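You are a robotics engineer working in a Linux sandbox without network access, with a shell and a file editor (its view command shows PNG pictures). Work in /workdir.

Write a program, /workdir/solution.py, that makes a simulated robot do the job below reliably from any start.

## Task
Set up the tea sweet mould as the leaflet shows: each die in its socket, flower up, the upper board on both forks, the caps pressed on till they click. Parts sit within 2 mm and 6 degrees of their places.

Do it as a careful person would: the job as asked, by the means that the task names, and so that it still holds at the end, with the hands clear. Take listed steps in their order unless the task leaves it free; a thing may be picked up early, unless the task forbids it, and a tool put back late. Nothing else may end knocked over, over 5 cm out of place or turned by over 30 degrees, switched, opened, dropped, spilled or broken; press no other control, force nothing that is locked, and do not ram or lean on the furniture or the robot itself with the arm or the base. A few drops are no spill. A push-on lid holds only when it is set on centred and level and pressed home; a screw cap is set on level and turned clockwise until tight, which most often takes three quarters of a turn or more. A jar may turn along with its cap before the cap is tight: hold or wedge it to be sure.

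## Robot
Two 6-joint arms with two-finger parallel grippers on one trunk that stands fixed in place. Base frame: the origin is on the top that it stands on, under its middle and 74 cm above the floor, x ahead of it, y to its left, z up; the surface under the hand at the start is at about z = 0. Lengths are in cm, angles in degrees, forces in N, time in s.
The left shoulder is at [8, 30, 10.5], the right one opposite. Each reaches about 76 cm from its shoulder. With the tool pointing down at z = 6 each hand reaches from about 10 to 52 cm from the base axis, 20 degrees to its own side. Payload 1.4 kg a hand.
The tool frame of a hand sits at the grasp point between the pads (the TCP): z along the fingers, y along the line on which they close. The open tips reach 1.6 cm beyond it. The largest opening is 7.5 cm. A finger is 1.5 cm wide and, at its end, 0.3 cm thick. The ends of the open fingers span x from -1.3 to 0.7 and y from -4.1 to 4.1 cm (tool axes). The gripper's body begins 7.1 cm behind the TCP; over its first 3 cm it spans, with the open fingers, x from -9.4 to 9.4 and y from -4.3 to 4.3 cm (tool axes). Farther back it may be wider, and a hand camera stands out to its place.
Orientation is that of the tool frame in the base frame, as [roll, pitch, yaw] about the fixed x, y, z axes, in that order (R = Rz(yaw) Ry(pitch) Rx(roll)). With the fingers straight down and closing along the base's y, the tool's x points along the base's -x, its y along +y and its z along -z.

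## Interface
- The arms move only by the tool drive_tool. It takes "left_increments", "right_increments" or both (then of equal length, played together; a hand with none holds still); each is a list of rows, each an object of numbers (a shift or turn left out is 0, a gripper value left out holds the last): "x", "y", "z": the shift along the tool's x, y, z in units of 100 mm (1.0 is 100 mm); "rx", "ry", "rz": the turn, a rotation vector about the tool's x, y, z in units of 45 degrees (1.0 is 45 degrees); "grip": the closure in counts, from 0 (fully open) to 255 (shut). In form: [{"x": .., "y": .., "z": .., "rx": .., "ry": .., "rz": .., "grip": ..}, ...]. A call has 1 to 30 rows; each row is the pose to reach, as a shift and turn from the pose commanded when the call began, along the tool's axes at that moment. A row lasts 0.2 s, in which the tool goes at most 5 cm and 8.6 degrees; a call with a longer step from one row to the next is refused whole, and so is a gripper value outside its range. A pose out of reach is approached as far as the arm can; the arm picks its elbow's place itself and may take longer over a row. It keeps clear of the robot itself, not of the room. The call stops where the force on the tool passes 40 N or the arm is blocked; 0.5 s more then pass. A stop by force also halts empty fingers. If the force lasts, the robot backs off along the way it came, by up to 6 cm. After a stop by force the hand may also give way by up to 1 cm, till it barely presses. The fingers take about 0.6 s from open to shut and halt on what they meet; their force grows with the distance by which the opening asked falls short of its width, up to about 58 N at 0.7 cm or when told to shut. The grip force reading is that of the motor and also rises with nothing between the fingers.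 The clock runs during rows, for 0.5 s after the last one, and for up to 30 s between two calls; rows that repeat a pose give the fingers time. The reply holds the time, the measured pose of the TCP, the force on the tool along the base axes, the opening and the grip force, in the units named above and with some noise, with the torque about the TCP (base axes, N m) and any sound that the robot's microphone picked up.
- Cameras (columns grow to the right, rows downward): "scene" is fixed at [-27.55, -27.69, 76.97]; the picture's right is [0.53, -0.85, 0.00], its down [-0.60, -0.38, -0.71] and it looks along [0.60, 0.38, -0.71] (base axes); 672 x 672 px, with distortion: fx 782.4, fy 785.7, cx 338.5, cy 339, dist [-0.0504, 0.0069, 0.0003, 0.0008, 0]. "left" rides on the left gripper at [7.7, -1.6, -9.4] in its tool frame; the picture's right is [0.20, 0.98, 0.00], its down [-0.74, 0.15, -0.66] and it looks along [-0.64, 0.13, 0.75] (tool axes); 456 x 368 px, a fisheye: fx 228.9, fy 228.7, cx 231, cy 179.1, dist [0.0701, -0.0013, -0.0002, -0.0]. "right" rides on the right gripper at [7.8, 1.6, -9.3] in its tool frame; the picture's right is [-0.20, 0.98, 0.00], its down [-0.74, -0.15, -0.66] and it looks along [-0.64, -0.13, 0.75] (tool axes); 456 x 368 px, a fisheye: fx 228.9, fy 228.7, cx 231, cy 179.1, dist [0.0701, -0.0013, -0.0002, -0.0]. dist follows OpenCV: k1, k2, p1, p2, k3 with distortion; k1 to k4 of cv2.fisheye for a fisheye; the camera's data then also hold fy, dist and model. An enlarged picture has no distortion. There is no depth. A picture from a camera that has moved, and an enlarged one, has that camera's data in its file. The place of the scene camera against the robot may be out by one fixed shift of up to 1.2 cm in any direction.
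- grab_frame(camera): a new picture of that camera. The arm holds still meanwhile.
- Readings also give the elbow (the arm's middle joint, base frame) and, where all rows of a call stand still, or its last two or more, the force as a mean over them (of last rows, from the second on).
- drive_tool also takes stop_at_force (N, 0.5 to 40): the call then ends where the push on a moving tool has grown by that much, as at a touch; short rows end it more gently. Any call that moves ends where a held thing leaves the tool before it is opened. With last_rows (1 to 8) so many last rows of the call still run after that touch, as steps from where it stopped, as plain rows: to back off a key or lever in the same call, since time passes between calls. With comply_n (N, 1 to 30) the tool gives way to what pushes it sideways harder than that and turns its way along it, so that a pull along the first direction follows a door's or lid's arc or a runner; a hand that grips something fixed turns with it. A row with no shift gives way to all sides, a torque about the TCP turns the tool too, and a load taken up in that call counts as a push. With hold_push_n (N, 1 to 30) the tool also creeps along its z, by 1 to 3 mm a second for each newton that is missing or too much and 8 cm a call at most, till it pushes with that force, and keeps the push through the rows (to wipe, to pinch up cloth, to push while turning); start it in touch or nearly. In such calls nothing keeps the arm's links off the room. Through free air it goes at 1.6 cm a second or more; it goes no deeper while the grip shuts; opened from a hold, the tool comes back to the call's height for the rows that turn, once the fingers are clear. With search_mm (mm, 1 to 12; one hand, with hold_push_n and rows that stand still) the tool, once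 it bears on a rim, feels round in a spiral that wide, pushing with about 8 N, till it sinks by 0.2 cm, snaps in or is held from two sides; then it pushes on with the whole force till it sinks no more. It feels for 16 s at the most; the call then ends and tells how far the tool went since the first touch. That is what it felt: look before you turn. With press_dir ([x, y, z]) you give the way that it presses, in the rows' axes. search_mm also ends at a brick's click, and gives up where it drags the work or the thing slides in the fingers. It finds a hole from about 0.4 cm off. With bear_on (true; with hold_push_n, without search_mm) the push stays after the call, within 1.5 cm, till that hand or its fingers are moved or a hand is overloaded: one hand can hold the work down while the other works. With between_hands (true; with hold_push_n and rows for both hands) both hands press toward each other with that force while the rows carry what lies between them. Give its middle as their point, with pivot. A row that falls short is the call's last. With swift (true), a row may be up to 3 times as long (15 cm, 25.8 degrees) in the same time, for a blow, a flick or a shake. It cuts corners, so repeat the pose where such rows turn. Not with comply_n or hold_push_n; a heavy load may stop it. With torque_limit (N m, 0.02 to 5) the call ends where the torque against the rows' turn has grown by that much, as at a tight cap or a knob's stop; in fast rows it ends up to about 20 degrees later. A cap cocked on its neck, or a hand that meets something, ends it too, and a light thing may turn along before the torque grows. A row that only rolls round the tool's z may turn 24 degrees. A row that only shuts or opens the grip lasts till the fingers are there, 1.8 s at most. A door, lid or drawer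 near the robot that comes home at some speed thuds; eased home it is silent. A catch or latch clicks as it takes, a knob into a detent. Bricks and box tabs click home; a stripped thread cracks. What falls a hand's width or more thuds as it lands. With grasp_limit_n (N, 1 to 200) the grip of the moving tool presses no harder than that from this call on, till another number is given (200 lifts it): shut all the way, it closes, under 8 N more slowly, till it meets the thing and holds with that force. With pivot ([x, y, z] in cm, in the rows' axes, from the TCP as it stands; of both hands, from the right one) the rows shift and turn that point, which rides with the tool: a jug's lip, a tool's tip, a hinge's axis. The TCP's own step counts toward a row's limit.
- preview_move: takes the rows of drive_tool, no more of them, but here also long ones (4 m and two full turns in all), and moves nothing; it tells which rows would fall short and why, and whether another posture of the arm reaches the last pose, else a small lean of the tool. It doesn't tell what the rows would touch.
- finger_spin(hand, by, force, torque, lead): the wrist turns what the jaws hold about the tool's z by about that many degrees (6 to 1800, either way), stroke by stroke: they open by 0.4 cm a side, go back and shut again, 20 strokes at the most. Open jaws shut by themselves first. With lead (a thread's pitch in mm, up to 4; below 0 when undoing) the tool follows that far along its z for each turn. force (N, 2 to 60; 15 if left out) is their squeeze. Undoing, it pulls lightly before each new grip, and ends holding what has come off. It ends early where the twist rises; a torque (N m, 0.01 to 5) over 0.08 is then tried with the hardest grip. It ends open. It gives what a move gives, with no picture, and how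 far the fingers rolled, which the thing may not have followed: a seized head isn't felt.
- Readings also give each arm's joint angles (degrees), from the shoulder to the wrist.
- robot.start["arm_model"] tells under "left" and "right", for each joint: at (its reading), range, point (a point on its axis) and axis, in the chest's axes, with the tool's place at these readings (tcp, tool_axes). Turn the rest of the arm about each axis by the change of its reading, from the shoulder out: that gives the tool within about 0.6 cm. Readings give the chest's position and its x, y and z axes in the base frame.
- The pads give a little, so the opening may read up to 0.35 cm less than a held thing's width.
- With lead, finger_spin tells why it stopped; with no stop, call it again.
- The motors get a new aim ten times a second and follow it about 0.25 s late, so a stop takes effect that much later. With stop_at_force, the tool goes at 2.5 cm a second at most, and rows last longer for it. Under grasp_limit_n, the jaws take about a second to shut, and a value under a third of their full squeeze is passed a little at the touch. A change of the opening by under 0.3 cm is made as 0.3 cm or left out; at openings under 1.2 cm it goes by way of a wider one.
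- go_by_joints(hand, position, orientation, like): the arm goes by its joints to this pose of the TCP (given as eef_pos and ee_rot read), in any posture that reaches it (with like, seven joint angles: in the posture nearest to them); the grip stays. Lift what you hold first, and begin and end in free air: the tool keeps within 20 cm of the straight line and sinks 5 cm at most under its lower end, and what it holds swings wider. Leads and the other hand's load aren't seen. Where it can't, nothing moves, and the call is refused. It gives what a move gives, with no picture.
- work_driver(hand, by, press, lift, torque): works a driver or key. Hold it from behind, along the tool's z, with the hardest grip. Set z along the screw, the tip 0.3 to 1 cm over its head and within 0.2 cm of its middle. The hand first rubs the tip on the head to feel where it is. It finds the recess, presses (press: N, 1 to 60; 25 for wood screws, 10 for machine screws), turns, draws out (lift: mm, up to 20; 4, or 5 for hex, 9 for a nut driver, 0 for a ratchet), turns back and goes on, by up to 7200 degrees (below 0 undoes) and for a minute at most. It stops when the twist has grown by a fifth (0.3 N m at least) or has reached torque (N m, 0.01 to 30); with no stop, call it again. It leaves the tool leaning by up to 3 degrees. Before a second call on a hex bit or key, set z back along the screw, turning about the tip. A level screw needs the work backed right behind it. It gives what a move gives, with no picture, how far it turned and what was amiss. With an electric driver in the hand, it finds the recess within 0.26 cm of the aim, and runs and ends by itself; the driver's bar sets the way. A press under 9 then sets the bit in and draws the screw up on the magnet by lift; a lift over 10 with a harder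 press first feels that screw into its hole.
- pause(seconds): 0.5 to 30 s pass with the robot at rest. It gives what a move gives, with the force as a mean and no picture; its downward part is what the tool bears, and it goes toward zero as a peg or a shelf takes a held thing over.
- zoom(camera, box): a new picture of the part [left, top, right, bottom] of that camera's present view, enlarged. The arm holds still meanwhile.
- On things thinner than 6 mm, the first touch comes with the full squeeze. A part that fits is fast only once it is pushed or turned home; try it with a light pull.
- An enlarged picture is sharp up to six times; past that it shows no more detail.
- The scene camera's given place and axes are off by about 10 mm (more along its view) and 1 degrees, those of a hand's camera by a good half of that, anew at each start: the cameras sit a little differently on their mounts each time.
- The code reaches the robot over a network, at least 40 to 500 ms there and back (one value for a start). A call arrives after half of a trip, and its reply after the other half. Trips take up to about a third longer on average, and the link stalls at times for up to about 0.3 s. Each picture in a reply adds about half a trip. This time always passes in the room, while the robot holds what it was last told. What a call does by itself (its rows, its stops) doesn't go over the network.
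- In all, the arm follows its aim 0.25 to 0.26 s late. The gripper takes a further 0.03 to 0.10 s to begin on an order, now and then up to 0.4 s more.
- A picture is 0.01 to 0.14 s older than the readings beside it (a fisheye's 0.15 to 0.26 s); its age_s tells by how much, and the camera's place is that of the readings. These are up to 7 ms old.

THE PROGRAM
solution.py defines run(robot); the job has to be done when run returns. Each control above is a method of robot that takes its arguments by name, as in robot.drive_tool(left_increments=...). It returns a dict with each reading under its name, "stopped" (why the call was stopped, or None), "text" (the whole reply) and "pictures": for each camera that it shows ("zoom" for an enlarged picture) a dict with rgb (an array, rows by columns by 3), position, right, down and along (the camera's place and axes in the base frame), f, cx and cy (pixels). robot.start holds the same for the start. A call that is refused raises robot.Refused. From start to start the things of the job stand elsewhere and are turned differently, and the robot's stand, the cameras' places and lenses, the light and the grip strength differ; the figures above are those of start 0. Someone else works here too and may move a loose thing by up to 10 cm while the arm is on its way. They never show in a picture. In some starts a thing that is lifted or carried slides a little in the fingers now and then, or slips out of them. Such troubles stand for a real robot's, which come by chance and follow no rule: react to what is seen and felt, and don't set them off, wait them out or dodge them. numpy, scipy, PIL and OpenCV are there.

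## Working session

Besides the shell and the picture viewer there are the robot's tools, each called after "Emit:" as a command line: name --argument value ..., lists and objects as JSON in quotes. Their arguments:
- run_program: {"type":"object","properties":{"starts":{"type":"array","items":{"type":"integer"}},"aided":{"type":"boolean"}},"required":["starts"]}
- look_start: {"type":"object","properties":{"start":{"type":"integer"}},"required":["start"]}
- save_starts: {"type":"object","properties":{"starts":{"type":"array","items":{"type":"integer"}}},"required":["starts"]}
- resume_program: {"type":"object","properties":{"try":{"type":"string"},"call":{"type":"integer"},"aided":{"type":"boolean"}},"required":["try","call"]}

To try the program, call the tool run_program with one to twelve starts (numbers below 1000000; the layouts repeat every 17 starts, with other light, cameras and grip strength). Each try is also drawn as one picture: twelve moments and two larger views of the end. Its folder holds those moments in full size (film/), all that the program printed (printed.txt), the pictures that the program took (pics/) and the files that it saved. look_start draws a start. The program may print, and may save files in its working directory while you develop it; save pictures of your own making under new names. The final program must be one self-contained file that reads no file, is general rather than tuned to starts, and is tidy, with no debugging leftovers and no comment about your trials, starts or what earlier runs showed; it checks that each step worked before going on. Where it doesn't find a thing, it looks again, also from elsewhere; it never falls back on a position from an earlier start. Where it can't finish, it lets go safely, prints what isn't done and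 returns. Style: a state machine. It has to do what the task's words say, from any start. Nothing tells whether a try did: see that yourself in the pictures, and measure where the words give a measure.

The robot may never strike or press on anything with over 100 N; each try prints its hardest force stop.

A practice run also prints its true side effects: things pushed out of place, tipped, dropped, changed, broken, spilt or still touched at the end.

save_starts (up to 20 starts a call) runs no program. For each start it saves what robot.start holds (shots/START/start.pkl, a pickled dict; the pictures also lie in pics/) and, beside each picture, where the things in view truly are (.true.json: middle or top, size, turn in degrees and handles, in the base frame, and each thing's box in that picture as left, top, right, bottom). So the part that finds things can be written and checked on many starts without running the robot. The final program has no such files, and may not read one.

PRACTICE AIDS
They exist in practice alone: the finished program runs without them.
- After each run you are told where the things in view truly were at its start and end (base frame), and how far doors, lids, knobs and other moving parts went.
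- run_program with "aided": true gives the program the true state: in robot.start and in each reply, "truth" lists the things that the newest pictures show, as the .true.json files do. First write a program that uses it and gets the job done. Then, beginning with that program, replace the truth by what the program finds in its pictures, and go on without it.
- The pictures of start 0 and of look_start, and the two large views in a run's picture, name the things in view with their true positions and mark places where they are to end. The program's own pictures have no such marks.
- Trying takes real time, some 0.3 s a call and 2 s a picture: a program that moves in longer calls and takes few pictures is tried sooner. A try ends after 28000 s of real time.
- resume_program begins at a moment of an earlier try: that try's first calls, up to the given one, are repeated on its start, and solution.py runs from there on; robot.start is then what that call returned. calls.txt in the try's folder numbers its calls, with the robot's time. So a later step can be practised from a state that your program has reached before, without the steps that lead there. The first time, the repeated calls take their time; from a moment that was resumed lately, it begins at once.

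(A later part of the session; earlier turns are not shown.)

```bash
cd /workdir && ls && wc -l parts/* && cat build.sh && cat parts/a_kin.py parts/b_shapes.py
```

```text
build.sh
dev
n
old
parts
pics
runs
s
shots
solution.py
start0
  168 parts/a_kin.py
  342 parts/b_shapes.py
  240 parts/c_vision.py
  115 parts/d_belief.py
  282 parts/e_world.py
  161 parts/f_plan.py
  112 parts/g_arm.py
   92 parts/h_moves.py
  416 parts/i_job.py
 1928 total
# Notes (dev)
Build: parts/*.py are concatenated into solution.py; dev/exp_common.py = quick probe helper. Never override PYTHONPATH (cv2).
## Geometry (cm), part frames have origin at bottom centre, truth yaw = frame's x
- lower board 35.6x7.2x3.6; sockets x=-9.6 round,-4.8 square,0 oval,4.8 hex,9.6 diamond; depth ~1.0; rim = die+0.17, wall = die+~0.045; label on -y side
- rails x 13.35..17.35, y 1.75..2.6, ~0.38 high, chamfer .15; posts x=+-14.3 r .6 to z7.35, shoulder 7.5, tip r .4 to 8.4, r .25 at 8.65
- upper 32x5.6x2.4, holes die+0.08, post holes 10-gon r .68; rests z 5.2..7.6
- fork 6.2x3.4x1.6, slot opens to -x, x -3.1..-0.9, width ~1.3; place centre at +-15.85 (leaflet)
- dies h 4, top chamfer .1: round 16-gon r1.6; square 2.6; oval 12-gon 1.2x1.9; hex r1.7 vertex on x; diamond 1.5x2. cap r1.3 h2.1 domed
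- finger outline (x,z): (.7,1.6),(-.5,1.6),(-5.5,-3.7),(-9.3,-4.9),top -6.8; thickness .3@1.6,.55@0,.9@-1.5,2.3@-5; plate z-6.9..-8.5,x-9.2..-.2,y+-3.9; cyl r2.85 about x=-4.4 to z-18; J5 housing x-13.6..-7.6,z-13.4..-20.5 (on link4); camera cube (8.1,-+1.7,-10.7) r1.7
## Arm: follows cmd within ~2 mm (per joint deadband ~0.3-0.5deg), stick-slip ~0.6mm, ~1 N/mm; drive_tool gives no pictures; q4<=88 limits height of a vertical tool
#!/bin/bash
# ./build.sh [stop-state] -> dev build with logging;  ./build.sh final -> clean build
cd /workdir
if [ "$1" = final ]; then cat parts/*.py | grep -v '# dev$' > solution.py
else (cat parts/*.py dev/hooks.py; echo "STOP_AT = '$1'") > solution.py; fi
python -c "import solution" && (python -m pyflakes solution.py 2>/dev/null; wc -l solution.py)
"""Assembles the tea sweet mould: five dies, two forks, the upper board and two caps.

Lengths are in cm and angles in radians. A pose is a 4 x 4 matrix.
"""
import functools
import math

import cv2
import numpy as np
from scipy.sparse.csgraph import dijkstra
from scipy.spatial import ConvexHull
from scipy.spatial.transform import Rotation

DEG = math.pi / 180


# ---------------------------------------------------------------- poses

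def pose(position=(0, 0, 0), rotation=None):
    T = np.eye(4)
    T[:3, 3] = position
    if rotation is not None:
        T[:3, :3] = rotation
    return T


def shift(x=0.0, y=0.0, z=0.0):
    return pose((x, y, z))


def turn(axis, angle):
    """A turn about the x, y or z axis."""
    i, j = {'x': (1, 2), 'y': (2, 0), 'z': (0, 1)}[axis]
    T = np.zeros(np.shape(angle) + (4, 4)) + np.eye(4)
    T[..., i, i] = T[..., j, j] = np.cos(angle)
    T[..., j, i] = np.sin(angle)
    T[..., i, j] = -T[..., j, i]
    return T


def flat_pose(x, y, yaw, z=0.0):
    return shift(x, y, z) @ turn('z', yaw)


def inv(T):
    return np.linalg.inv(T)


def apply(T, points):
    """The points as moved by a pose, or by each of a stack of poses."""
    origin = T[:3, 3] if T.ndim == 2 else T[:, None, :3, 3]
    return np.asarray(points, float) @ T[..., :3, :3].swapaxes(-1, -2) + origin


def rotvec(R):
    return Rotation.from_matrix(R[..., :3, :3]).as_rotvec()


def rotmat(vector):
    return cv2.Rodrigues(np.asarray(vector, float))[0]


def twist(T):
    """The shift and rotation vector of a pose."""
    return np.r_[T[:3, 3], rotvec(T)]


def from_twist(x):
    return pose(x[:3], rotmat(x[3:]))


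def adjoint(T):
    """Takes a small twist from a frame's own axes to those of its parent."""
    R = T[:3, :3]
    return np.block([[R, np.cross(T[:3, 3], R.T).T], [np.zeros((3, 3)), R]])


def spread(shifts, degrees, frame=np.eye(4)):
    """The covariance of a twist with these standard deviations along and about the frame's axes."""
    root = adjoint(frame) * np.r_[np.ones(3) * shifts, np.ones(3) * degrees * DEG]
    return root @ root.T


def blend(A, B, share):
    """The pose that lies this share of the way from A to B."""
    return A @ from_twist(twist(inv(A) @ B) * share)


def yaw_of(T):
    return math.atan2(T[1, 0] - T[0, 1], T[0, 0] + T[1, 1])


def tilt_of(T):
    return math.acos(np.clip(T[2, 2], -1, 1))


def wrap(angle, period=2 * math.pi):
    return (angle + period / 2) % period - period / 2


def norm(vectors):
    return np.linalg.norm(vectors, axis=-1)


def unit(vectors):
    return np.asarray(vectors, float) / np.maximum(norm(vectors), 1e-12)[..., None]


def ramp(values, low, high):
    return np.clip((values - low) / (high - low), 0, 1)


# ---------------------------------------------------------------- kinematics

HANDS = ('left', 'right')
SIDE = {'left': 1, 'right': -1}
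SHOULDER = (2.0, 10.5)
UPPER_ARM = 26.4
FOREARM = (-6.0, 24.5)
WRIST = 7.4
WRIST_TO_TCP = np.array([4.39, 0.0, 16.63])


def arm_base(hand):
    return np.array([6.0, 30.0 * SIDE[hand], 0.0])


def joint_limits(hand):
    swing = (-173, 148) if hand == 'left' else (-148, 173)
    return np.array([swing, (-88, 118), (2, 175), (-88, 88), (-88, 88), (-118, 118)]).T * DEG


def link_poses(hand, q):
    """Poses of the shoulder, elbow, forearm's end, wrist and tool at joint angles q."""
    q = np.asarray(q).T
    shoulder = pose(arm_base(hand)) @ turn('z', q[0]) @ shift(SHOULDER[0], 0, SHOULDER[1]) @ turn('y', q[1])
    elbow = shoulder @ shift(z=UPPER_ARM) @ turn('y', q[2])
    end = elbow @ shift(FOREARM[0], 0, FOREARM[1]) @ turn('y', q[3])
    wrist = end @ shift(z=WRIST) @ turn('x', q[4])
    return shoulder, elbow, end, wrist, wrist @ turn('z', q[5]) @ pose(WRIST_TO_TCP)


def tool_pose(hand, q):
    return link_poses(hand, q)[-1]


def joint_twists(hand, q):
    """The twist in the base frame that each joint makes, as columns."""
    shoulder, elbow, end, wrist, _ = link_poses(hand, q)
    frames = pose(arm_base(hand)), shoulder, elbow, end, wrist, wrist
    return np.array([adjoint(T)[:, axis] for T, axis in zip(frames, (5, 4, 4, 4, 3, 5))]).T


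def solve_joints(hand, T):
    """Joint angles (elbow up, limits not checked) for tool poses; not a number beyond the arm's length."""
    x, y, z = np.moveaxis(T[..., :3, 3] - T[..., :3, :3] @ WRIST_TO_TCP - arm_base(hand), -1, 0)
    swing = np.arctan2(y, x)
    R = turn('z', -swing) @ T
    pitch = np.arctan2(R[..., 0, 2], R[..., 2, 2]) % (2 * math.pi)
    out = np.hypot(x, y) - WRIST * np.sin(pitch) - SHOULDER[0]
    up = z - WRIST * np.cos(pitch) - SHOULDER[1]
    forearm = math.hypot(*FOREARM)
    cosine = (out * out + up * up - UPPER_ARM ** 2 - forearm ** 2) / (2 * UPPER_ARM * forearm)
    bend = np.arccos(np.where(abs(cosine) < 1, cosine, np.nan))
    lean = np.arctan2(out, up) - np.arctan2(forearm * np.sin(bend), UPPER_ARM + forearm * cosine)
    elbow = bend - math.atan2(*FOREARM)
    return np.stack([swing, lean, elbow, pitch - lean - elbow,
                     -np.arcsin(np.clip(R[..., 1, 2], -1, 1)), np.arctan2(R[..., 1, 0], R[..., 1, 1])], -1)
# ---------------------------------------------------------------- shapes

BODY, RIM, PAINT, DETAIL, PART = range(5)  # kinds of edges
UP = np.array([0.0, 0.0, 1.0])


def polygon(corners, half_x, half_y=None):
    angles = np.arange(corners) * 2 * math.pi / corners
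    return np.c_[half_x * np.cos(angles), (half_y or half_x) * np.sin(angles)]


def rectangle(x0, x1, y0, y1):
    return np.array([(x0, y0), (x1, y0), (x1, y1), (x0, y1)], float)


def side_normals(outline):
    return unit((np.roll(outline, -1, 0) - outline)[:, ::-1] * [1, -1])


def ring(outline, z, grow=0.0):
    """An anticlockwise outline at height z, its sides moved outward by grow."""
    after = side_normals(outline)
    before = np.roll(after, 1, 0)
    mitre = (after + before) / (1 + (after * before).sum(1, keepdims=True))
    return np.c_[outline + grow * mitre, np.full(len(outline), float(z))]


def prism(outline, z0, z1):
    return np.vstack([ring(outline, z0), ring(outline, z1)])


def convex(points):
    """The faces of the points' convex hull, as rows (normal, offset); inside is negative."""
    faces = ConvexHull(points).equations
    return faces[np.unique(faces.round(4) + 0.0, axis=0, return_index=True)[1]]


def place_solids(solids, T, grow=0.0):
    back = inv(T)
    return [faces @ back - [0, 0, 0, grow] for faces in solids]


def hidden(points, eye, solids):
    """Which of the points the solids hide from the eye. One that holds the eye hides nothing."""
    result = np.zeros(len(points), bool)
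    for faces in solids:
        at_eye = (faces[:, :3] @ eye + faces[:, 3])[:, None]
        if at_eye.max() < 0:
            continue
        slope = faces[:, :3] @ (points - eye).T
        crossing = -at_eye / np.where(slope == 0, 1e-12, slope)
        enter = np.where(slope < 0, crossing, 0).max(0)
        leave = np.where(slope >= 0, crossing, 1).min(0)
        result |= np.maximum(enter, 0) < np.minimum(leave, 1)
    return result


class Body:
    """The room that something takes: convex solids that hide what is behind, and boxes to keep clear of."""

    def __init__(self, *blocks):
        self.solids, self.hulls, self.boxes = [], [], []
        for block in blocks:
            self.add_block(*block)

    def add_solid(self, points):
        self.solids.append(convex(points))
        self.hulls.append(points)

    def add_box(self, x0, x1, y0, y1, z0, z1, rounding=0.0, frame=np.eye(4)):
        low, high = np.array([x0, y0, z0]), np.array([x1, y1, z1])
        self.boxes.append((frame @ pose((low + high) / 2), (high - low) / 2, rounding))

    def add_block(self, x0, x1, y0, y1, z0, z1, rounding=0.0, frame=np.eye(4)):
        self.add_solid(apply(frame, prism(rectangle(x0, x1, y0, y1), z0, z1)))
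        self.add_box(x0, x1, y0, y1, z0, z1, rounding, frame)


class Shape(Body):
    """A kind of thing: points along its edges, and how it may lie and be gripped. Its origin is under its middle."""

    def __init__(self, colour, outline, height, turns=1, spacing=0.14):
        super().__init__()
        self.colour, self.outline, self.height, self.spacing = colour, outline, height, spacing
        self.middle = UP * height / 2
        self.radius = norm(ring(outline, height / 2)).max()
        self.skin = np.vstack([np.linspace(a, b, math.ceil(norm(b - a) / 1.2), endpoint=False)
                               for points in (ring(outline, 0), ring(outline, height))
                               for a, b in zip(points, np.roll(points, -1, 0))])
        self.symmetries = turn('z', np.arange(turns) * 2 * math.pi / turns)
        self.edges = np.zeros((0, 5, 3))  # point, direction, outward, and the normals of both faces
        self.kinds = np.zeros(0, int)
        self.rests = [np.eye(4)]
        self.grasps = []  # tool pose, width, cost

    def add_rest(self, rotation, height):
        """A way to lie on the table, with the middle at this height."""
        self.rests.append(shift(z=height) @ rotation @ pose(-self.middle))

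    def add_grasps(self, point, heading, width, tilts, cost=0.0):
        """Grasps with the pads on both sides of the point, tilted about the line on which they close."""
        for tilt in np.array(tilts) * DEG:
            back = PAD + 0.3 * min(1, abs(math.sin(tilt)) / 0.6)
            tool = pose(point) @ turn('z', heading) @ turn('y', math.pi - tilt) @ shift(z=-back)
            self.grasps.append((tool, width, cost))

    def add_edge(self, a, b, face_a, face_b, kind, outward=None):
        count = max(1, round(norm(b - a) / self.spacing))
        rows = np.empty((count, 5, 3))
        rows[:, 0] = a + (np.arange(count)[:, None] + 0.5) / count * (b - a)
        rows[:, 1:] = unit(b - a), face_a + face_b if outward is None else outward, face_a, face_b
        self.edges = np.vstack([self.edges, rows])
        self.kinds = np.r_[self.kinds, [kind] * count]

    def add_loft(self, rings, kind=BODY, first=0):
        """The edges of a body whose sections are the rings, from the bottom up."""
        bands = [unit(np.cross(np.roll(low, -1, 0) - low, high - low)) for low, high in zip(rings, rings[1:])]
        faces = [np.tile(-UP, (len(rings[0]), 1))] + bands + [np.tile(UP, (len(rings[0]), 1))]
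        for level, points in enumerate(rings):
            for i in range(len(points)):
                if level >= first:
                    self.add_edge(points[i - 1], points[i], faces[level][i - 1], faces[level + 1][i - 1], kind)
                if level:
                    self.add_edge(rings[level - 1][i], points[i], faces[level][i - 1], faces[level][i], kind)

    def add_patch(self, outline, z, kind, grow=0.0):
        """The border of a dark patch or a hole in a top face."""
        points = ring(outline, z, grow)
        for a, b, normal in zip(points, np.roll(points, -1, 0), side_normals(outline)):
            self.add_edge(a, b, UP, UP, kind, np.r_[normal, 0])

    def visible(self, T, blockers=(), backdrop=()):
        """Points, directions, outward normals and kinds of the edges that a camera sees of the shape at T.

        The backdrop is what has the shape's own colour, so that an outline in front of it is faint.
        """
        eye = inv(T)[:3, 3]
        points, along, outward, face_a, face_b = self.edges.transpose(1, 0, 2)
        sight = unit(eye - points)
        front_a, front_b = (face_a * sight).sum(1), (face_b * sight).sum(1)
        fold = (face_a * face_b).sum(1)
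        outline = (front_a > 0) != (front_b > 0)
        inner = (np.minimum(front_a, front_b) > 0.15) & ((fold < 0.3) | (fold > 0.9999))
        chosen = np.flatnonzero(outline | inner)
        chosen = chosen[~hidden(points[chosen], eye, place_solids(self.solids, np.eye(4), -0.03))]
        chosen = chosen[~hidden(apply(T, points[chosen]), np.zeros(3), blockers)]
        across = unit(np.cross(along[chosen], sight[chosen]))
        across *= np.sign((across * outward[chosen]).sum(1, keepdims=True))
        seen = apply(T, points[chosen])
        faint = inner[chosen] | hidden(9 * seen, np.zeros(3), backdrop)
        kinds = np.where(faint & (self.kinds[chosen] == BODY), DETAIL, self.kinds[chosen])
        return seen, along[chosen] @ T[:3, :3].T, across @ T[:3, :3].T, kinds


class Assembly(Shape):
    """A shape with others fixed to it, each given with its pose."""

    def __init__(self, base, parts):
        super().__init__(base.colour, base.outline, base.height, spacing=base.spacing)
        self.parts = [(base, np.eye(4)), *parts]

    def visible(self, T, blockers=(), backdrop=()):
        solids = [place_solids(shape.solids, T @ place, -0.03) for shape, place in self.parts]
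        found = []
        for i, (shape, place) in enumerate(self.parts):
            others = [(self.parts[j][0].colour, solid) for j in range(len(solids)) if j != i for solid in solids[j]]
            *edges, kinds = shape.visible(T @ place, [*(solid for _, solid in others), *blockers],
                                          [solid for colour, solid in others if colour == shape.colour])
            found.append((*edges, np.where((kinds == BODY) & (shape.colour != self.colour), PART, kinds)))
        return tuple(np.concatenate(column) for column in zip(*found))


OPEN = 7.5
PAD = 0.55  # the middle of what the fingertips hold lies this far beyond the TCP
DIE_HEIGHT = 4.0
BOARD_TOP = 3.6
SOCKET_FLOOR = 2.6
FORK_HEIGHT = 1.6
FORK_X = 15.85
UPPER_HEIGHT = 2.4
UPPER_Z = BOARD_TOP + FORK_HEIGHT
CAP_Z = UPPER_Z + UPPER_HEIGHT
CAP_HEIGHT = 2.1
POST_X = 14.3
POST_TOP = 8.65

# outline, place along the board, turns that leave it the same, petals, half sizes of the flower
DIES = {
    'round': (polygon(16, 1.6), -9.6, 16, 16, (1.3, 1.3)),
    'square': (rectangle(-1.3, 1.3, -1.3, 1.3), -4.8, 4, 4, (1.05, 1.05)),
    'oval': (polygon(12, 1.2, 1.9), 0.0, 2, 10, (0.9, 1.47)),
    'hexagonal': (polygon(6, 1.7), 4.8, 6, 6, (1.18, 1.18)),
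    'diamond': (polygon(4, 1.5, 2.0), 9.6, 2, 4, (1.11, 1.48)),
}


def die_shape(kind):
    outline, _, turns, petals, size = DIES[kind]
    shape = Shape('yellow', outline, DIE_HEIGHT, turns)
    rings = [ring(outline, 0, -0.1), ring(outline, 0.1), ring(outline, DIE_HEIGHT - 0.1),
             ring(outline, DIE_HEIGHT, -0.1)]
    shape.add_loft(rings)
    shape.add_solid(np.vstack(rings))
    x, y = outline.max(0)
    shape.add_box(-x, x, -y, y, 0, DIE_HEIGHT, 0 if kind == 'square' else 1.1)
    half = min(0.305, 0.48 * math.tan(math.pi / petals))
    petal = np.array([(0.21, 0), (0.57, -half), (1, 0), (0.57, half)])
    for i in range(petals):
        shape.add_patch(petal @ turn('z', 2 * math.pi * i / petals)[:2, :2].T * size, DIE_HEIGHT, PAINT)
    normals = side_normals(outline)
    depths = (normals * outline).sum(1)
    for normal, depth in list(zip(normals, depths))[:len(outline) // turns]:
        heading = math.atan2(normal[1], normal[0])
        narrowest = depth < depths.min() + 0.01
        if narrowest:
            shape.add_rest(turn('y', 90 * DEG) @ turn('z', -heading), depth)
        if narrowest or depth > depths.max() - 0.01:
            for z, cost in ((2.7, 0.0), (1.4, 1.0)):
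                shape.add_grasps(UP * z, heading + 90 * DEG, 2 * depth, range(-180, 180, 5), cost + (not narrowest))
    shape.add_rest(turn('y', math.pi), DIE_HEIGHT / 2)
    return shape


def fork_shape():
    outline = np.array([(3.1, -1.7), (3.1, 1.7), (-3.1, 1.7), (-3.1, 0.68), (-0.92, 0.68),
                        (-0.92, -0.68), (-3.1, -0.68), (-3.1, -1.7)])
    shape = Shape('yellow', outline, FORK_HEIGHT)
    shape.add_loft([ring(outline, 0), ring(outline, FORK_HEIGHT)])
    for box in ((-0.92, 3.1, -1.7, 1.7), (-3.1, 3.1, 0.68, 1.7), (-3.1, 3.1, -1.7, -0.68)):
        shape.add_solid(prism(rectangle(*box), 0, FORK_HEIGHT))
    shape.add_box(-3.1, 3.1, -1.7, 1.7, 0, FORK_HEIGHT)
    for heading in (0, math.pi):
        shape.add_grasps((0.9, 0, 1.5), heading, 3.4, range(-40, 55, 5))
        for prong in (-1.15, 1.15):
            shape.add_grasps((0, prong, 1.5), heading + 90 * DEG, 6.2, range(-40, 55, 5), 3.0)
    return shape


def cap_shape():
    profile = ((1.24, 0), (1.3, 0.06), (1.3, 1.7), (1.1, 1.9), (0.6, 2.05), (0.1, CAP_HEIGHT))
    shape = Shape('red', polygon(12, 1.3), CAP_HEIGHT, 24)
    shape.add_loft([ring(polygon(32, r), z) for r, z in profile])
    shape.add_solid(np.vstack([ring(polygon(16, r), z) for r, z in profile]))
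    shape.add_box(-1.3, 1.3, -1.3, 1.3, 0, CAP_HEIGHT, 1.3)
    shape.add_rest(turn('y', 90 * DEG), 1.3)
    shape.add_rest(turn('y', math.pi), CAP_HEIGHT / 2)
    shape.add_grasps(UP * 1.2, 0, 2.6, range(-180, 180, 5))
    return shape


def upper_shape():
    outline = rectangle(-16, 16, -2.8, 2.8)
    shape = Shape('wood', outline, UPPER_HEIGHT, spacing=0.2)
    shape.add_loft([ring(outline, 0), ring(outline, UPPER_HEIGHT)])
    shape.add_block(-16, 16, -2.8, 2.8, 0, UPPER_HEIGHT)
    for hole, x, *_ in DIES.values():
        shape.add_patch(hole + (x, 0), UPPER_HEIGHT, RIM, 0.08)
    for x in (-POST_X, POST_X):
        shape.add_patch(polygon(10, 0.7) + (x, 0), UPPER_HEIGHT, RIM)
    for x in range(-8, 9, 2):
        for heading in (0, math.pi):
            shape.add_grasps((x, 0, 1.3), heading, 5.6, range(-25, 45, 5), (x / 5) ** 2)
    return shape


def lower_shape():
    outline = rectangle(-17.8, 17.8, -3.6, 3.6)
    shape = Shape('wood', outline, BOARD_TOP, spacing=0.2)
    shape.add_loft([ring(outline, 0), ring(outline, BOARD_TOP)])
    shape.add_solid(prism(outline, 0, BOARD_TOP - 0.05))
    shape.add_box(-17.8, 17.8, -3.6, 3.6, 0, BOARD_TOP)
    for hole, x, *_ in DIES.values():
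        shape.add_patch(hole + (x, 0), BOARD_TOP, RIM, 0.17)
    profile = ((0.6, BOARD_TOP), (0.6, 7.35), (0.47, 7.5), (0.4, 7.51), (0.4, 8.4), (0.25, POST_TOP))
    for end in (-1, 1):
        x = end * POST_X
        post = [ring(polygon(16, r) + (x, 0), z) for r, z in profile]
        shape.add_loft(post, DETAIL, first=1)
        shape.add_solid(np.vstack(post[:2])[::2])
        shape.add_solid(np.vstack(post[3:])[::2])
        shape.add_box(x - 0.6, x + 0.6, -0.6, 0.6, 0, POST_TOP, 0.6)
        for side in (-1, 1):
            rail = rectangle(-2, 2, -0.41, 0.41) + (end * 15.35, side * 2.16)
            rings = [ring(rail, BOARD_TOP), ring(rail, BOARD_TOP + 0.25), ring(rail, BOARD_TOP + 0.4, -0.15)]
            shape.add_loft(rings, DETAIL)
            shape.add_solid(np.vstack(rings))
    return shape


def leaflet_shape():
    shape = Shape('white', rectangle(-21, 21, -9.65, 9.65), 26.5, spacing=0.5)
    sheet = rectangle(-21, 21, 0, 29.7)
    front = shift(y=-9.65) @ turn('x', 63 * DEG)
    shape.add_loft([apply(front, ring(sheet, z)) for z in (-0.1, 0)])
    shape.add_solid(np.vstack([ring(shape.outline, 0), apply(front, ring(sheet, 0))]))
    shape.add_box(-21.5, 21.5, 0, 30.5, -4, 0.4, frame=front)
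    shape.add_box(-21.5, 21.5, 0, 10, 0, 19)
    return shape


SHAPES = {kind: die_shape(kind) for kind in DIES}
SHAPES.update(fork=fork_shape(), cap=cap_shape(), upper=upper_shape(), lower=lower_shape(), leaflet=leaflet_shape())

# sections of a finger: z, from x, to x, from y, to y
FINGER = ((-3.84, -4.91, 0.77, 0.21, 1.56), (-1.61, -2.79, 0.75, 0.02, 0.66), (1.18, -0.6, 0.61, 0.0, 0.26))
FINGER_ROOM = ((-6.8, -9.3, 0.8, 0, 2.3), (-4.9, -9.3, 0.8, 0, 2.3), (-3.7, -5.3, 0.8, 0, 1.7),
               (-1.5, -3.1, 0.8, 0, 0.75), (1.5, -0.5, 0.7, 0, 0.3))


def finger_rings(sections, gap):
    """For each finger, its sections at this opening."""
    return [[ring(rectangle(x0, x1, *sorted((side * (gap / 2 + y0), side * (gap / 2 + y1)))), z)
             for z, x0, x1, y0, y1 in sections] for side in (-1, 1)]


def fingers_shape(gap):
    shape = Shape('black', rectangle(-4, 1, -4, 4), 1)
    for rings in finger_rings(FINGER, gap):
        shape.add_loft(rings, first=2)
    return shape


@functools.cache
def gripper_body(gap):
    body = Body((-9.3, 0.3, -4.3, 4.3, -8.6, -6.5), (-7.3, -1.5, -2.9, 2.9, -19, -8.6, 2.9),
                (-1.5, 9.8, -3.4, 3.4, -13.5, -10.9))
    body.add_box(-9.3, 0.8, -gap / 2 - 2.3, gap / 2 + 2.3, -6.8, 1.6)
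    for rings in finger_rings(FINGER_ROOM, gap):
        for pair in zip(rings, rings[1:]):
            body.add_solid(np.vstack(pair))
    return body


BRASS_AND_LABEL = Body((-2.8, 2.8, -3.7, -3.5, 0.3, 3.3),
                       *((x - 0.6, x + 0.6, -0.6, 0.6, BOARD_TOP, POST_TOP) for x in (-POST_X, POST_X)))
LINKS = (Body((-3.5, 3.5, -4, 4, -3.5, 30)), Body((-9.5, -2.5, -4, 4, -2, 28)), Body((-9.3, 3, -3.5, 3.5, -3, 10.7)))
LEAFLET_ROOM = Body((28, 95, -60, 60, 0, 27))  # where the leaflet may stand
ARM_FOOT = Body((-3.6, 3.6, -10, 10, 0, 2), (-4.5, 4.5, -4.5, 4.5, 0, 14, 4.5))
MAST = Body((-5, 5, -5, 5, 0, 6.5, 5), (-18.5, -13.5, -2.5, 2.5, 54, 68), (-16, -8, -7, 7, 63, 73))
MAST.add_block(-2.3, 2.3, -2.3, 2.3, 0, 53, 2.3, shift(z=5) @ turn('y', -17 * DEG))
```

```bash
cd /workdir && cat parts/c_vision.py parts/d_belief.py
```

```text
# ---------------------------------------------------------------- pictures

def sample(image, pixels):
    pixels = pixels.astype(np.float32)
    return cv2.remap(image, pixels[..., 0], pixels[..., 1], cv2.INTER_LINEAR, borderMode=cv2.BORDER_REPLICATE)


def paper_map(grey, light):
    """How much each pixel looks like printed paper: grey, near fine dark print, and as light as the ground of that."""
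    ground = cv2.morphologyEx(light, cv2.MORPH_CLOSE, np.ones((7, 7)))
    ink = (ground - light > 0.35) & (ground > -0.1) & (cv2.blur(grey, (15, 15)) > 0.6)
    ink &= cv2.blur(ink.astype(np.float32), (71, 71)) > 0.025
    if not ink.any():
        return 0 * grey
    near = [cv2.dilate(ink.astype(np.uint8), np.ones((size, size))) for size in (15, 221)]
    return grey * near[1] * ramp(light - np.percentile(light[near[0] > 0], 75), -0.4, -0.05).astype(np.float32)


class Picture:
    """A picture with its lens, and maps of the parts' colours, judged against the table's."""

    def __init__(self, data, table_colour=None):
        self.pose = pose(data['position'], Rotation.from_matrix(
            np.array([data['right'], data['down'], data['along']]).T).as_matrix())
        self.focal = np.array([data['f'], data.get('fy', data['f'])])
        self.centre = np.array([data['cx'], data['cy']])
        self.fisheye = data.get('model') == 'fisheye'
        self.distortion = data.get('dist', (0, 0))
        self.size = np.array(data['rgb'].shape[1::-1])
        self.rgb = cv2.GaussianBlur(data['rgb'].astype(np.float32), (0, 0), 0.8)
        logs = np.log(self.rgb + 6)
        tint = logs[..., :2] - logs[..., 1:]
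        if table_colour is None:
            likely = (abs(tint[..., 0] - 0.27) < 0.18) & (tint[..., 1] < tint[..., 0] - 0.06) & (logs[..., 1] > 4)
            table_colour = np.median(np.dstack([tint, logs[..., 1]])[likely], 0) if likely.sum() > 500 \
                else np.array([0.23, 0.07, 4.8])
        self.table_colour = table_colour
        red, yellow = (tint - table_colour[:2]).astype(np.float32).transpose(2, 0, 1)
        light = (logs[..., 1] - table_colour[2]).astype(np.float32)
        self.maps = {
            'yellow': ramp(yellow - 0.6 * np.maximum(red, 0), 0.08, 0.22) * ramp(red, 0.42, 0.25)
            * ramp(light, -1.9, -1.4),
            'wood': ramp(red + 0.3 * yellow, 0.15, 0.4) * ramp(red, 0.12, 0.25) * ramp(light, -0.1, -0.5),
            'red': ramp(red - 1.2 * yellow, 0.45, 0.8) * ramp(light + red, -1.6, -1.0),
            'white': paper_map(ramp(red, -0.06, -0.12) * ramp(yellow, 0.16, 0.08), light),
            'black': ramp(red, 0.1, -0.05) * ramp(light, -0.5, -0.9),
            'light': logs.mean(2),
        }

    def pixels(self, points):
        """Where points of the camera's frame show."""
        off_axis = np.maximum(np.hypot(points[..., 0], points[..., 1]), 1e-9)
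        if self.fisheye:
            r = np.arctan2(off_axis, points[..., 2])
        else:
            r = np.minimum(off_axis / np.maximum(points[..., 2], 1e-3), 20)
        r = r * (1 + self.distortion[0] * r ** 2 + self.distortion[1] * r ** 4)
        return self.centre + self.focal * points[..., :2] * (r / off_axis)[..., None]

    def rays(self, pixels):
        flat = (np.asarray(pixels, float) - self.centre) / self.focal
        r = bent = np.linalg.norm(flat, axis=-1, keepdims=True)
        for _ in range(6):
            r = bent / (1 + self.distortion[0] * r ** 2 + self.distortion[1] * r ** 4)
        angle = r if self.fisheye else np.arctan(r)
        return np.concatenate([unit(flat) * np.sin(angle), np.cos(angle)], -1)

    def shows(self, pixels, border=3):
        inside = ((pixels > border) & (pixels < self.size - 1 - border)).all(-1)
        if self.fisheye:
            inside &= np.linalg.norm(pixels - self.centre, axis=-1) < 1.12 * self.focal[0] - border
        return inside

    def pixel_motion(self, points, pivot):
        """How the points' pixels move (N x 2 x 6) with a small shift and turn in the pivot's frame."""
        here = self.pixels(points)
        lens = np.stack([self.pixels(points + 1e-4 * axis) - here for axis in pivot[:3, :3].T], -1) / 1e-4
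        return np.concatenate([lens, np.cross(apply(inv(pivot), points)[:, None], lens)], -1)


class Fit:
    """The pose of a shape in a camera's frame, found in pictures that were all taken from one place.

    The doubt is the covariance of the guess, in the shape's own frame. The lenience is the trust in an outline at
    which gloss or shade hides the shape's colour.
    """

    def __init__(self, shape, pictures, guess, doubt, blockers=(), backdrop=(), lenience=0.0):
        self.shape, self.pictures, self.guess = shape, pictures, guess
        self.blockers, self.backdrop, self.lenience = blockers, backdrop, lenience
        self.doubt = doubt + spread(0.003, 0.01)
        self.stiffness = inv(self.doubt)
        self.offset = np.zeros(6)
        self.overlap = self.quality = self.paint = self.sharpness = self.expected = 0.0
        self.held_back, self.error = np.zeros(6), self.doubt

    @property
    def pose(self):
        return self.guess @ from_twist(self.offset)

    def miss(self, expected):
        """The twist from an expected pose to the one that the pictures give without the pull of the guess."""
        return twist(inv(expected) @ self.pose) + self.held_back

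    def _edges(self):
        return self.shape.visible(self.pose, self.blockers, self.backdrop)

    def _step(self, change):
        self.offset = twist(from_twist(self.offset) @ from_twist(change))

    def search(self, tolerance, count=1200):
        """A random search for the pose at which the outline parts the shape's colour from the rest."""
        picture = self.pictures[-1]
        random = np.random.default_rng(0)
        trials = random.normal(size=(count, 6)) @ np.linalg.cholesky(self.doubt).T
        for width in tolerance * np.array([1.5, 1.2, 0.9, 0.6, 0.4]):
            points, _, across, kinds = self._edges()
            usable = np.flatnonzero((kinds <= RIM) & picture.shows(picture.pixels(points)))
            if len(usable) < 8:
                break
            usable = random.permutation(usable)[:220]
            points, across, rim = points[usable], across[usable], kinds[usable] == RIM
            here = picture.pixels(points)
            outward = picture.pixels(points + width * across) - here
            motion = picture.pixel_motion(points, self.pose)
            trials[0] = 0
            moved = here + (trials @ motion.reshape(-1, 6).T).reshape(len(trials), -1, 2)
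            colour, light = picture.maps[self.shape.colour], picture.maps['light']
            score = np.maximum(sample(colour, moved - outward) - sample(colour, moved + outward), 0)
            if rim.any():
                at, out = moved[:, rim], 0.7 * outward[rim]
                score[:, rim] = ramp(sample(light, at + out) - sample(light, at - out), 0.05, 0.35) \
                    * sample(colour, at + out)
            offsets = self.offset + trials
            score = score.mean(1) - 0.004 * (offsets @ self.stiffness * offsets).sum(1)
            best = trials[np.argsort(-score)[:max(4, len(trials) // 40)]]
            self.overlap = score.max()
            self._step(best[0])
            effect = np.einsum('ni,nij->nj', outward / (outward ** 2).sum(1, keepdims=True), motion)
            scatter = inv(8 * effect.T @ effect / len(effect) + 4 * self.stiffness)
            trials = (best - best[0])[random.integers(len(best), size=count // 2)] \
                + random.normal(size=(count // 2, 6)) @ np.linalg.cholesky(scatter).T
        return self

    def _match(self, picture, edges, reach):
        """For each edge point: its motion across the edge, and the three likeliest steps in colour near it."""
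        keep = picture.shows(picture.pixels(edges[0]), 4)
        points, along, across, kinds = (part[keep] for part in edges)
        if not len(points):
            return None
        here = picture.pixels(points)
        tangent = unit(picture.pixels(points + 0.01 * along) - here)
        normal = tangent[:, ::-1] * [1, -1]
        scale = ((picture.pixels(points + 0.01 * across) - here) * normal).sum(1) / 0.01
        normal *= np.sign(scale)[:, None]
        scale = abs(scale)
        half = int(np.clip(reach * np.median(scale), 2, 30)) + 4
        steps = np.arange(-half, half + 1.0)
        line = here[:, None] + normal[:, None] * steps[:, None]
        profile = sum(sample(picture.rgb, line + tangent[:, None] * s) for s in (-1.3, 0, 1.3)) / 3
        change = profile[:, 2:] - profile[:, :-2]
        size = np.linalg.norm(change, axis=2)
        before, peak, after = size[:, 1:-3], size[:, 2:-2], size[:, 3:-1]
        strength = ((peak >= before) & (peak > after)) * ramp(peak, 2.5, 6 + 0.12 * profile[:, 3:-3].mean(2))
        colour = sample(picture.maps[self.shape.colour], line)
        inside, outside = colour[:, :-6], colour[:, 6:]
        brighter = change[:, 2:-2].sum(2) > 0
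        strength *= np.choose(kinds[:, None], [np.maximum(ramp(inside - outside, 0.05, 0.5), self.lenience),
                                               np.where(brighter, 1, 0.5) * ramp(outside + self.lenience, -0.2, 0.5),
                                               brighter * ramp(peak, 8, 25), 0.6, 0.7])
        where = steps[3:-3] + 0.5 * (after - before) / np.maximum(2 * peak - before - after, 1e-6)
        top = np.argsort(-strength * (1 - 0.3 * abs(steps[3:-3]) / half), axis=1)[:, :3]
        motion = np.einsum('ni,nij->nj', normal, picture.pixel_motion(points, self.pose))
        return (motion, np.clip(np.take_along_axis(where, top, 1), -half, half),
                np.take_along_axis(strength, top, 1), scale, kinds, normal)

    def refine(self, reaches=(0.35, 0.18, 0.08)):
        """Pulls the shape's edges onto the edges in the pictures, and judges the outcome."""
        for reach in reaches:
            edges = self._edges()
            found = [match for match in (self._match(p, edges, reach) for p in self.pictures) if match]
            if not found:
                return self
            motion, where, strength, scale, kinds, normal = (np.concatenate(part) for part in zip(*found))
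            change = np.zeros(6)
            for share in (0.7, 0.55, 0.45, 0.35, 0.3, 0.25):
                blur = np.hypot(share * reach * scale, 0.6)
                miss = where - (motion @ change)[:, None]
                trust = strength * np.exp(-0.5 * (miss / blur[:, None]) ** 2)
                weight = trust / (trust.sum(1, keepdims=True) + 0.25) / blur[:, None] ** 2 / 3
                information = motion.T @ (motion * weight.sum(1)[:, None])
                change += np.linalg.solve(information + self.stiffness,
                                          motion.T @ (weight * miss).sum(1) - self.stiffness @ (self.offset + change))
            pull = self.stiffness @ (self.offset + change)
            self._step(change)

        hit = (strength * (abs(miss) < np.hypot(0.36 * self.shape.spacing * scale, 0.9)[:, None])).max(1) > 0.3
        sure = (kinds != DETAIL) & ((kinds != PAINT) | (scale > 14))
        length = np.clip(scale / np.percentile(scale, 70), 0.2, 1)
        every, matched = (normal.T * (length * which) @ normal for which in (sure, sure & hit))
        worst_way = np.linalg.eigvals(np.linalg.solve(every + 3 * np.eye(2), matched + np.eye(2))).real.min()
        self.quality = (worst_way + np.trace(matched) / (np.trace(every) + 5)) / 2
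        self.paint = hit[kinds == PAINT].sum() / ((kinds == PAINT).sum() + 5)
        self.expected = max((match[4] != DETAIL).sum() for match in found) * self.shape.spacing
        self.sharpness = np.percentile(scale, 85)

        error = inv(information + inv(spread(3, 30)))
        self.held_back = error @ pull
        middle = edges[0].mean(0)
        size = 2.5 * norm(edges[0].std(0)) + 0.1
        depth = np.r_[middle @ self.pose[:3, :3], 0, 0, 0] * (0.02 + 0.5 / self.sharpness) / size
        self.error = 4 * error + np.outer(depth, depth) + spread(0.015, 2.5 / size, pose(apply(inv(self.pose), middle)))
        return self


def rough_poses(shape, rest, picture, camera, rays):
    """The likeliest poses of a shape that lies in one way, with its middle on one of the rays, which fall by 1."""
    middle = apply(rest, shape.middle)
    spots = camera[:3, 3] + rays * (camera[2, 3] - middle[2]) - middle
    centre = np.median(spots, 0)
    period = 2 * math.pi / (len(shape.symmetries) if abs(rest[2, 2]) > 0.9 else 1)
    width, colour = 0.25 + shape.radius / 25, picture.maps[shape.colour]
    found = []
    for yaw in np.linspace(0, period, math.ceil(period * shape.radius / width / 2), endpoint=False):
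        T = turn('z', yaw) @ rest
        points, _, across, kinds = shape.visible(inv(camera) @ pose(centre) @ T)
        outline = np.flatnonzero(kinds == BODY)
        outline = outline[::len(outline) // 70 + 1]
        if len(outline) < 8:
            return []
        moved = points[outline] + ((spots - centre) @ camera[:3, :3])[:, None]
        inner, outer = (picture.pixels(moved + step * across[outline]) for step in (-width, width))
        score = (np.maximum(sample(colour, inner) - sample(colour, outer), 0) * picture.shows(outer)).mean(1)
        found.append((score.max(), pose(spots[score.argmax()]) @ T))
    found.sort(key=lambda pair: -pair[0])
    best = [T for score, T in found[:3] if score > 0.75 * found[0][0]] or [found[0][1]]
    return best + [pose(T[:3, 3] + T[:3, :3] @ shape.middle) @ turn('z', math.pi) @ pose(rotation=T[:3, :3])
                   @ pose(-shape.middle) for T in best[:2] if period > 6]


# ---------------------------------------------------------------- belief

PLAY = np.array([0.08, 0.06, 0.06, 0.12, 0.1, 0.1]) * DEG  # what each move leaves unknown of the joints
BACKLASH = 0.12 * DEG  # of the first joint, to either side


class Belief:
    """A Kalman filter over the errors of the arms and cameras and the poses of the things.

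    Each entry is a pose in its parent's frame, or six joint errors. A hand's name stands for its true tool frame.
    """

    def __init__(self):
        self.value, self.parent, self.block = {}, {}, {}
        self.covariance = np.zeros((0, 0))
        self.readings, self.backlash = {}, {}

    def set(self, name, value, doubt, parent=None):
        if name not in self.block:
            self.block[name] = slice(len(self.covariance), len(self.covariance) + 6)
            self.covariance = np.pad(self.covariance, (0, 6))
        block = self.block[name]
        self.covariance[block] = self.covariance[:, block] = 0
        self.covariance[block, block] = doubt
        self.value[name], self.parent[name] = value, parent

    def loosen(self, name, doubt):
        self.covariance[self.block[name], self.block[name]] += doubt

    def add_arm(self, hand, q):
        self.readings[hand], self.backlash[hand] = q, 0.0
        self.set(hand + ' base', np.eye(4), spread((0.7, 0.4, 0.25), 0.3, pose(arm_base(hand))))
        self.set(hand + ' offsets', np.zeros(6), np.diag(np.array([0.15, 0.15, 0.15, 1.8, 1.6, 1.6]) * DEG) ** 2)
        self.set(hand + ' play', np.zeros(6), np.diag(PLAY ** 2))

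    def move(self, hand, q):
        """Takes in new joint readings."""
        travel = q - self.readings[hand]
        self.readings[hand] = q
        self.backlash[hand] = np.clip(self.backlash[hand] - travel[0], -BACKLASH, BACKLASH)
        kept = math.exp(-norm(travel) / (4 * DEG))
        block = self.block[hand + ' play']
        self.value[hand + ' play'] *= kept
        self.covariance[block] *= kept
        self.covariance[:, block] *= kept
        self.loosen(hand + ' play', np.diag(PLAY ** 2) * (1 - kept ** 2))
        self.loosen(hand + ' offsets', np.diag(PLAY ** 2) * 0.2 * norm(travel))

    def _slack(self, hand, q):
        """By how much the true joint angles exceed the readings q."""
        slack = np.zeros_like(q) + self.value[hand + ' offsets'] + self.value[hand + ' play']
        slack[..., 0] += self.backlash[hand]
        slack[..., 1] += (0.26 + 0.41 * np.sin(q[..., 1])) * DEG
        return slack

    def links(self, hand, q):
        """The true link poses at the readings q."""
        return [self.value[hand + ' base'] @ T for T in link_poses(hand, q + self._slack(hand, q))]

    def joints(self, hand, T):
        """The readings at which the tool truly is at T."""
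        q = solve_joints(hand, inv(self.value[hand + ' base']) @ T)
        return q - self._slack(hand, q)

    def _locate(self, name):
        """A frame's pose, and the twist in the base frame that each error gives it."""
        if name is None:
            return np.eye(4), np.zeros((6, len(self.covariance)))
        if name in HANDS:
            T, effect = self._locate(name + ' base')
            q = self.readings[name] + self._slack(name, self.readings[name])
            effect[:, self.block[name + ' offsets']] = effect[:, self.block[name + ' play']] = \
                adjoint(T) @ joint_twists(name, q)
            return T @ tool_pose(name, q), effect
        T, effect = self._locate(self.parent[name])
        T = T @ self.value[name]
        effect[:, self.block[name]] = adjoint(T)
        return T, effect

    def pose(self, name, frame=None):
        return inv(self._locate(frame)[0]) @ self._locate(name)[0]

    def _effect(self, name, frame):
        T, effect = self._locate(name)
        return adjoint(inv(T)) @ (effect - self._locate(frame)[1])

    def doubt(self, name, frame=None):
        """The covariance, in its own axes, of one frame's pose in another."""
        effect = self._effect(name, frame)
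        return effect @ self.covariance @ effect.T

    def attach(self, name, parent, doubt):
        """From now on the thing moves with this parent."""
        self.set(name, self.pose(name, parent), doubt, parent)

    def surprise(self, name, frame, fit):
        """By how many standard deviations a measured pose is off the expected one."""
        miss = fit.miss(self.pose(name, frame))
        return math.sqrt(miss @ np.linalg.solve(self.doubt(name, frame) + fit.error, miss))

    def measure(self, name, frame, fit, extra_error=0.0):
        """Takes in a measured pose of one frame in another."""
        before, change = dict(self.value), np.zeros(len(self.covariance))
        for _ in range(3):
            effect = self._effect(name, frame)
            shared = effect @ self.covariance
            gain = np.linalg.solve(shared @ effect.T + fit.error + extra_error, shared).T
            change = gain @ (fit.miss(self.pose(name, frame)) + effect @ change)
            for key, value in before.items():
                step = change[self.block[key]]
                self.value[key] = value + step if value.ndim == 1 else value @ from_twist(step)
        self.covariance -= gain @ shared
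        self.covariance = (self.covariance + self.covariance.T) / 2
```

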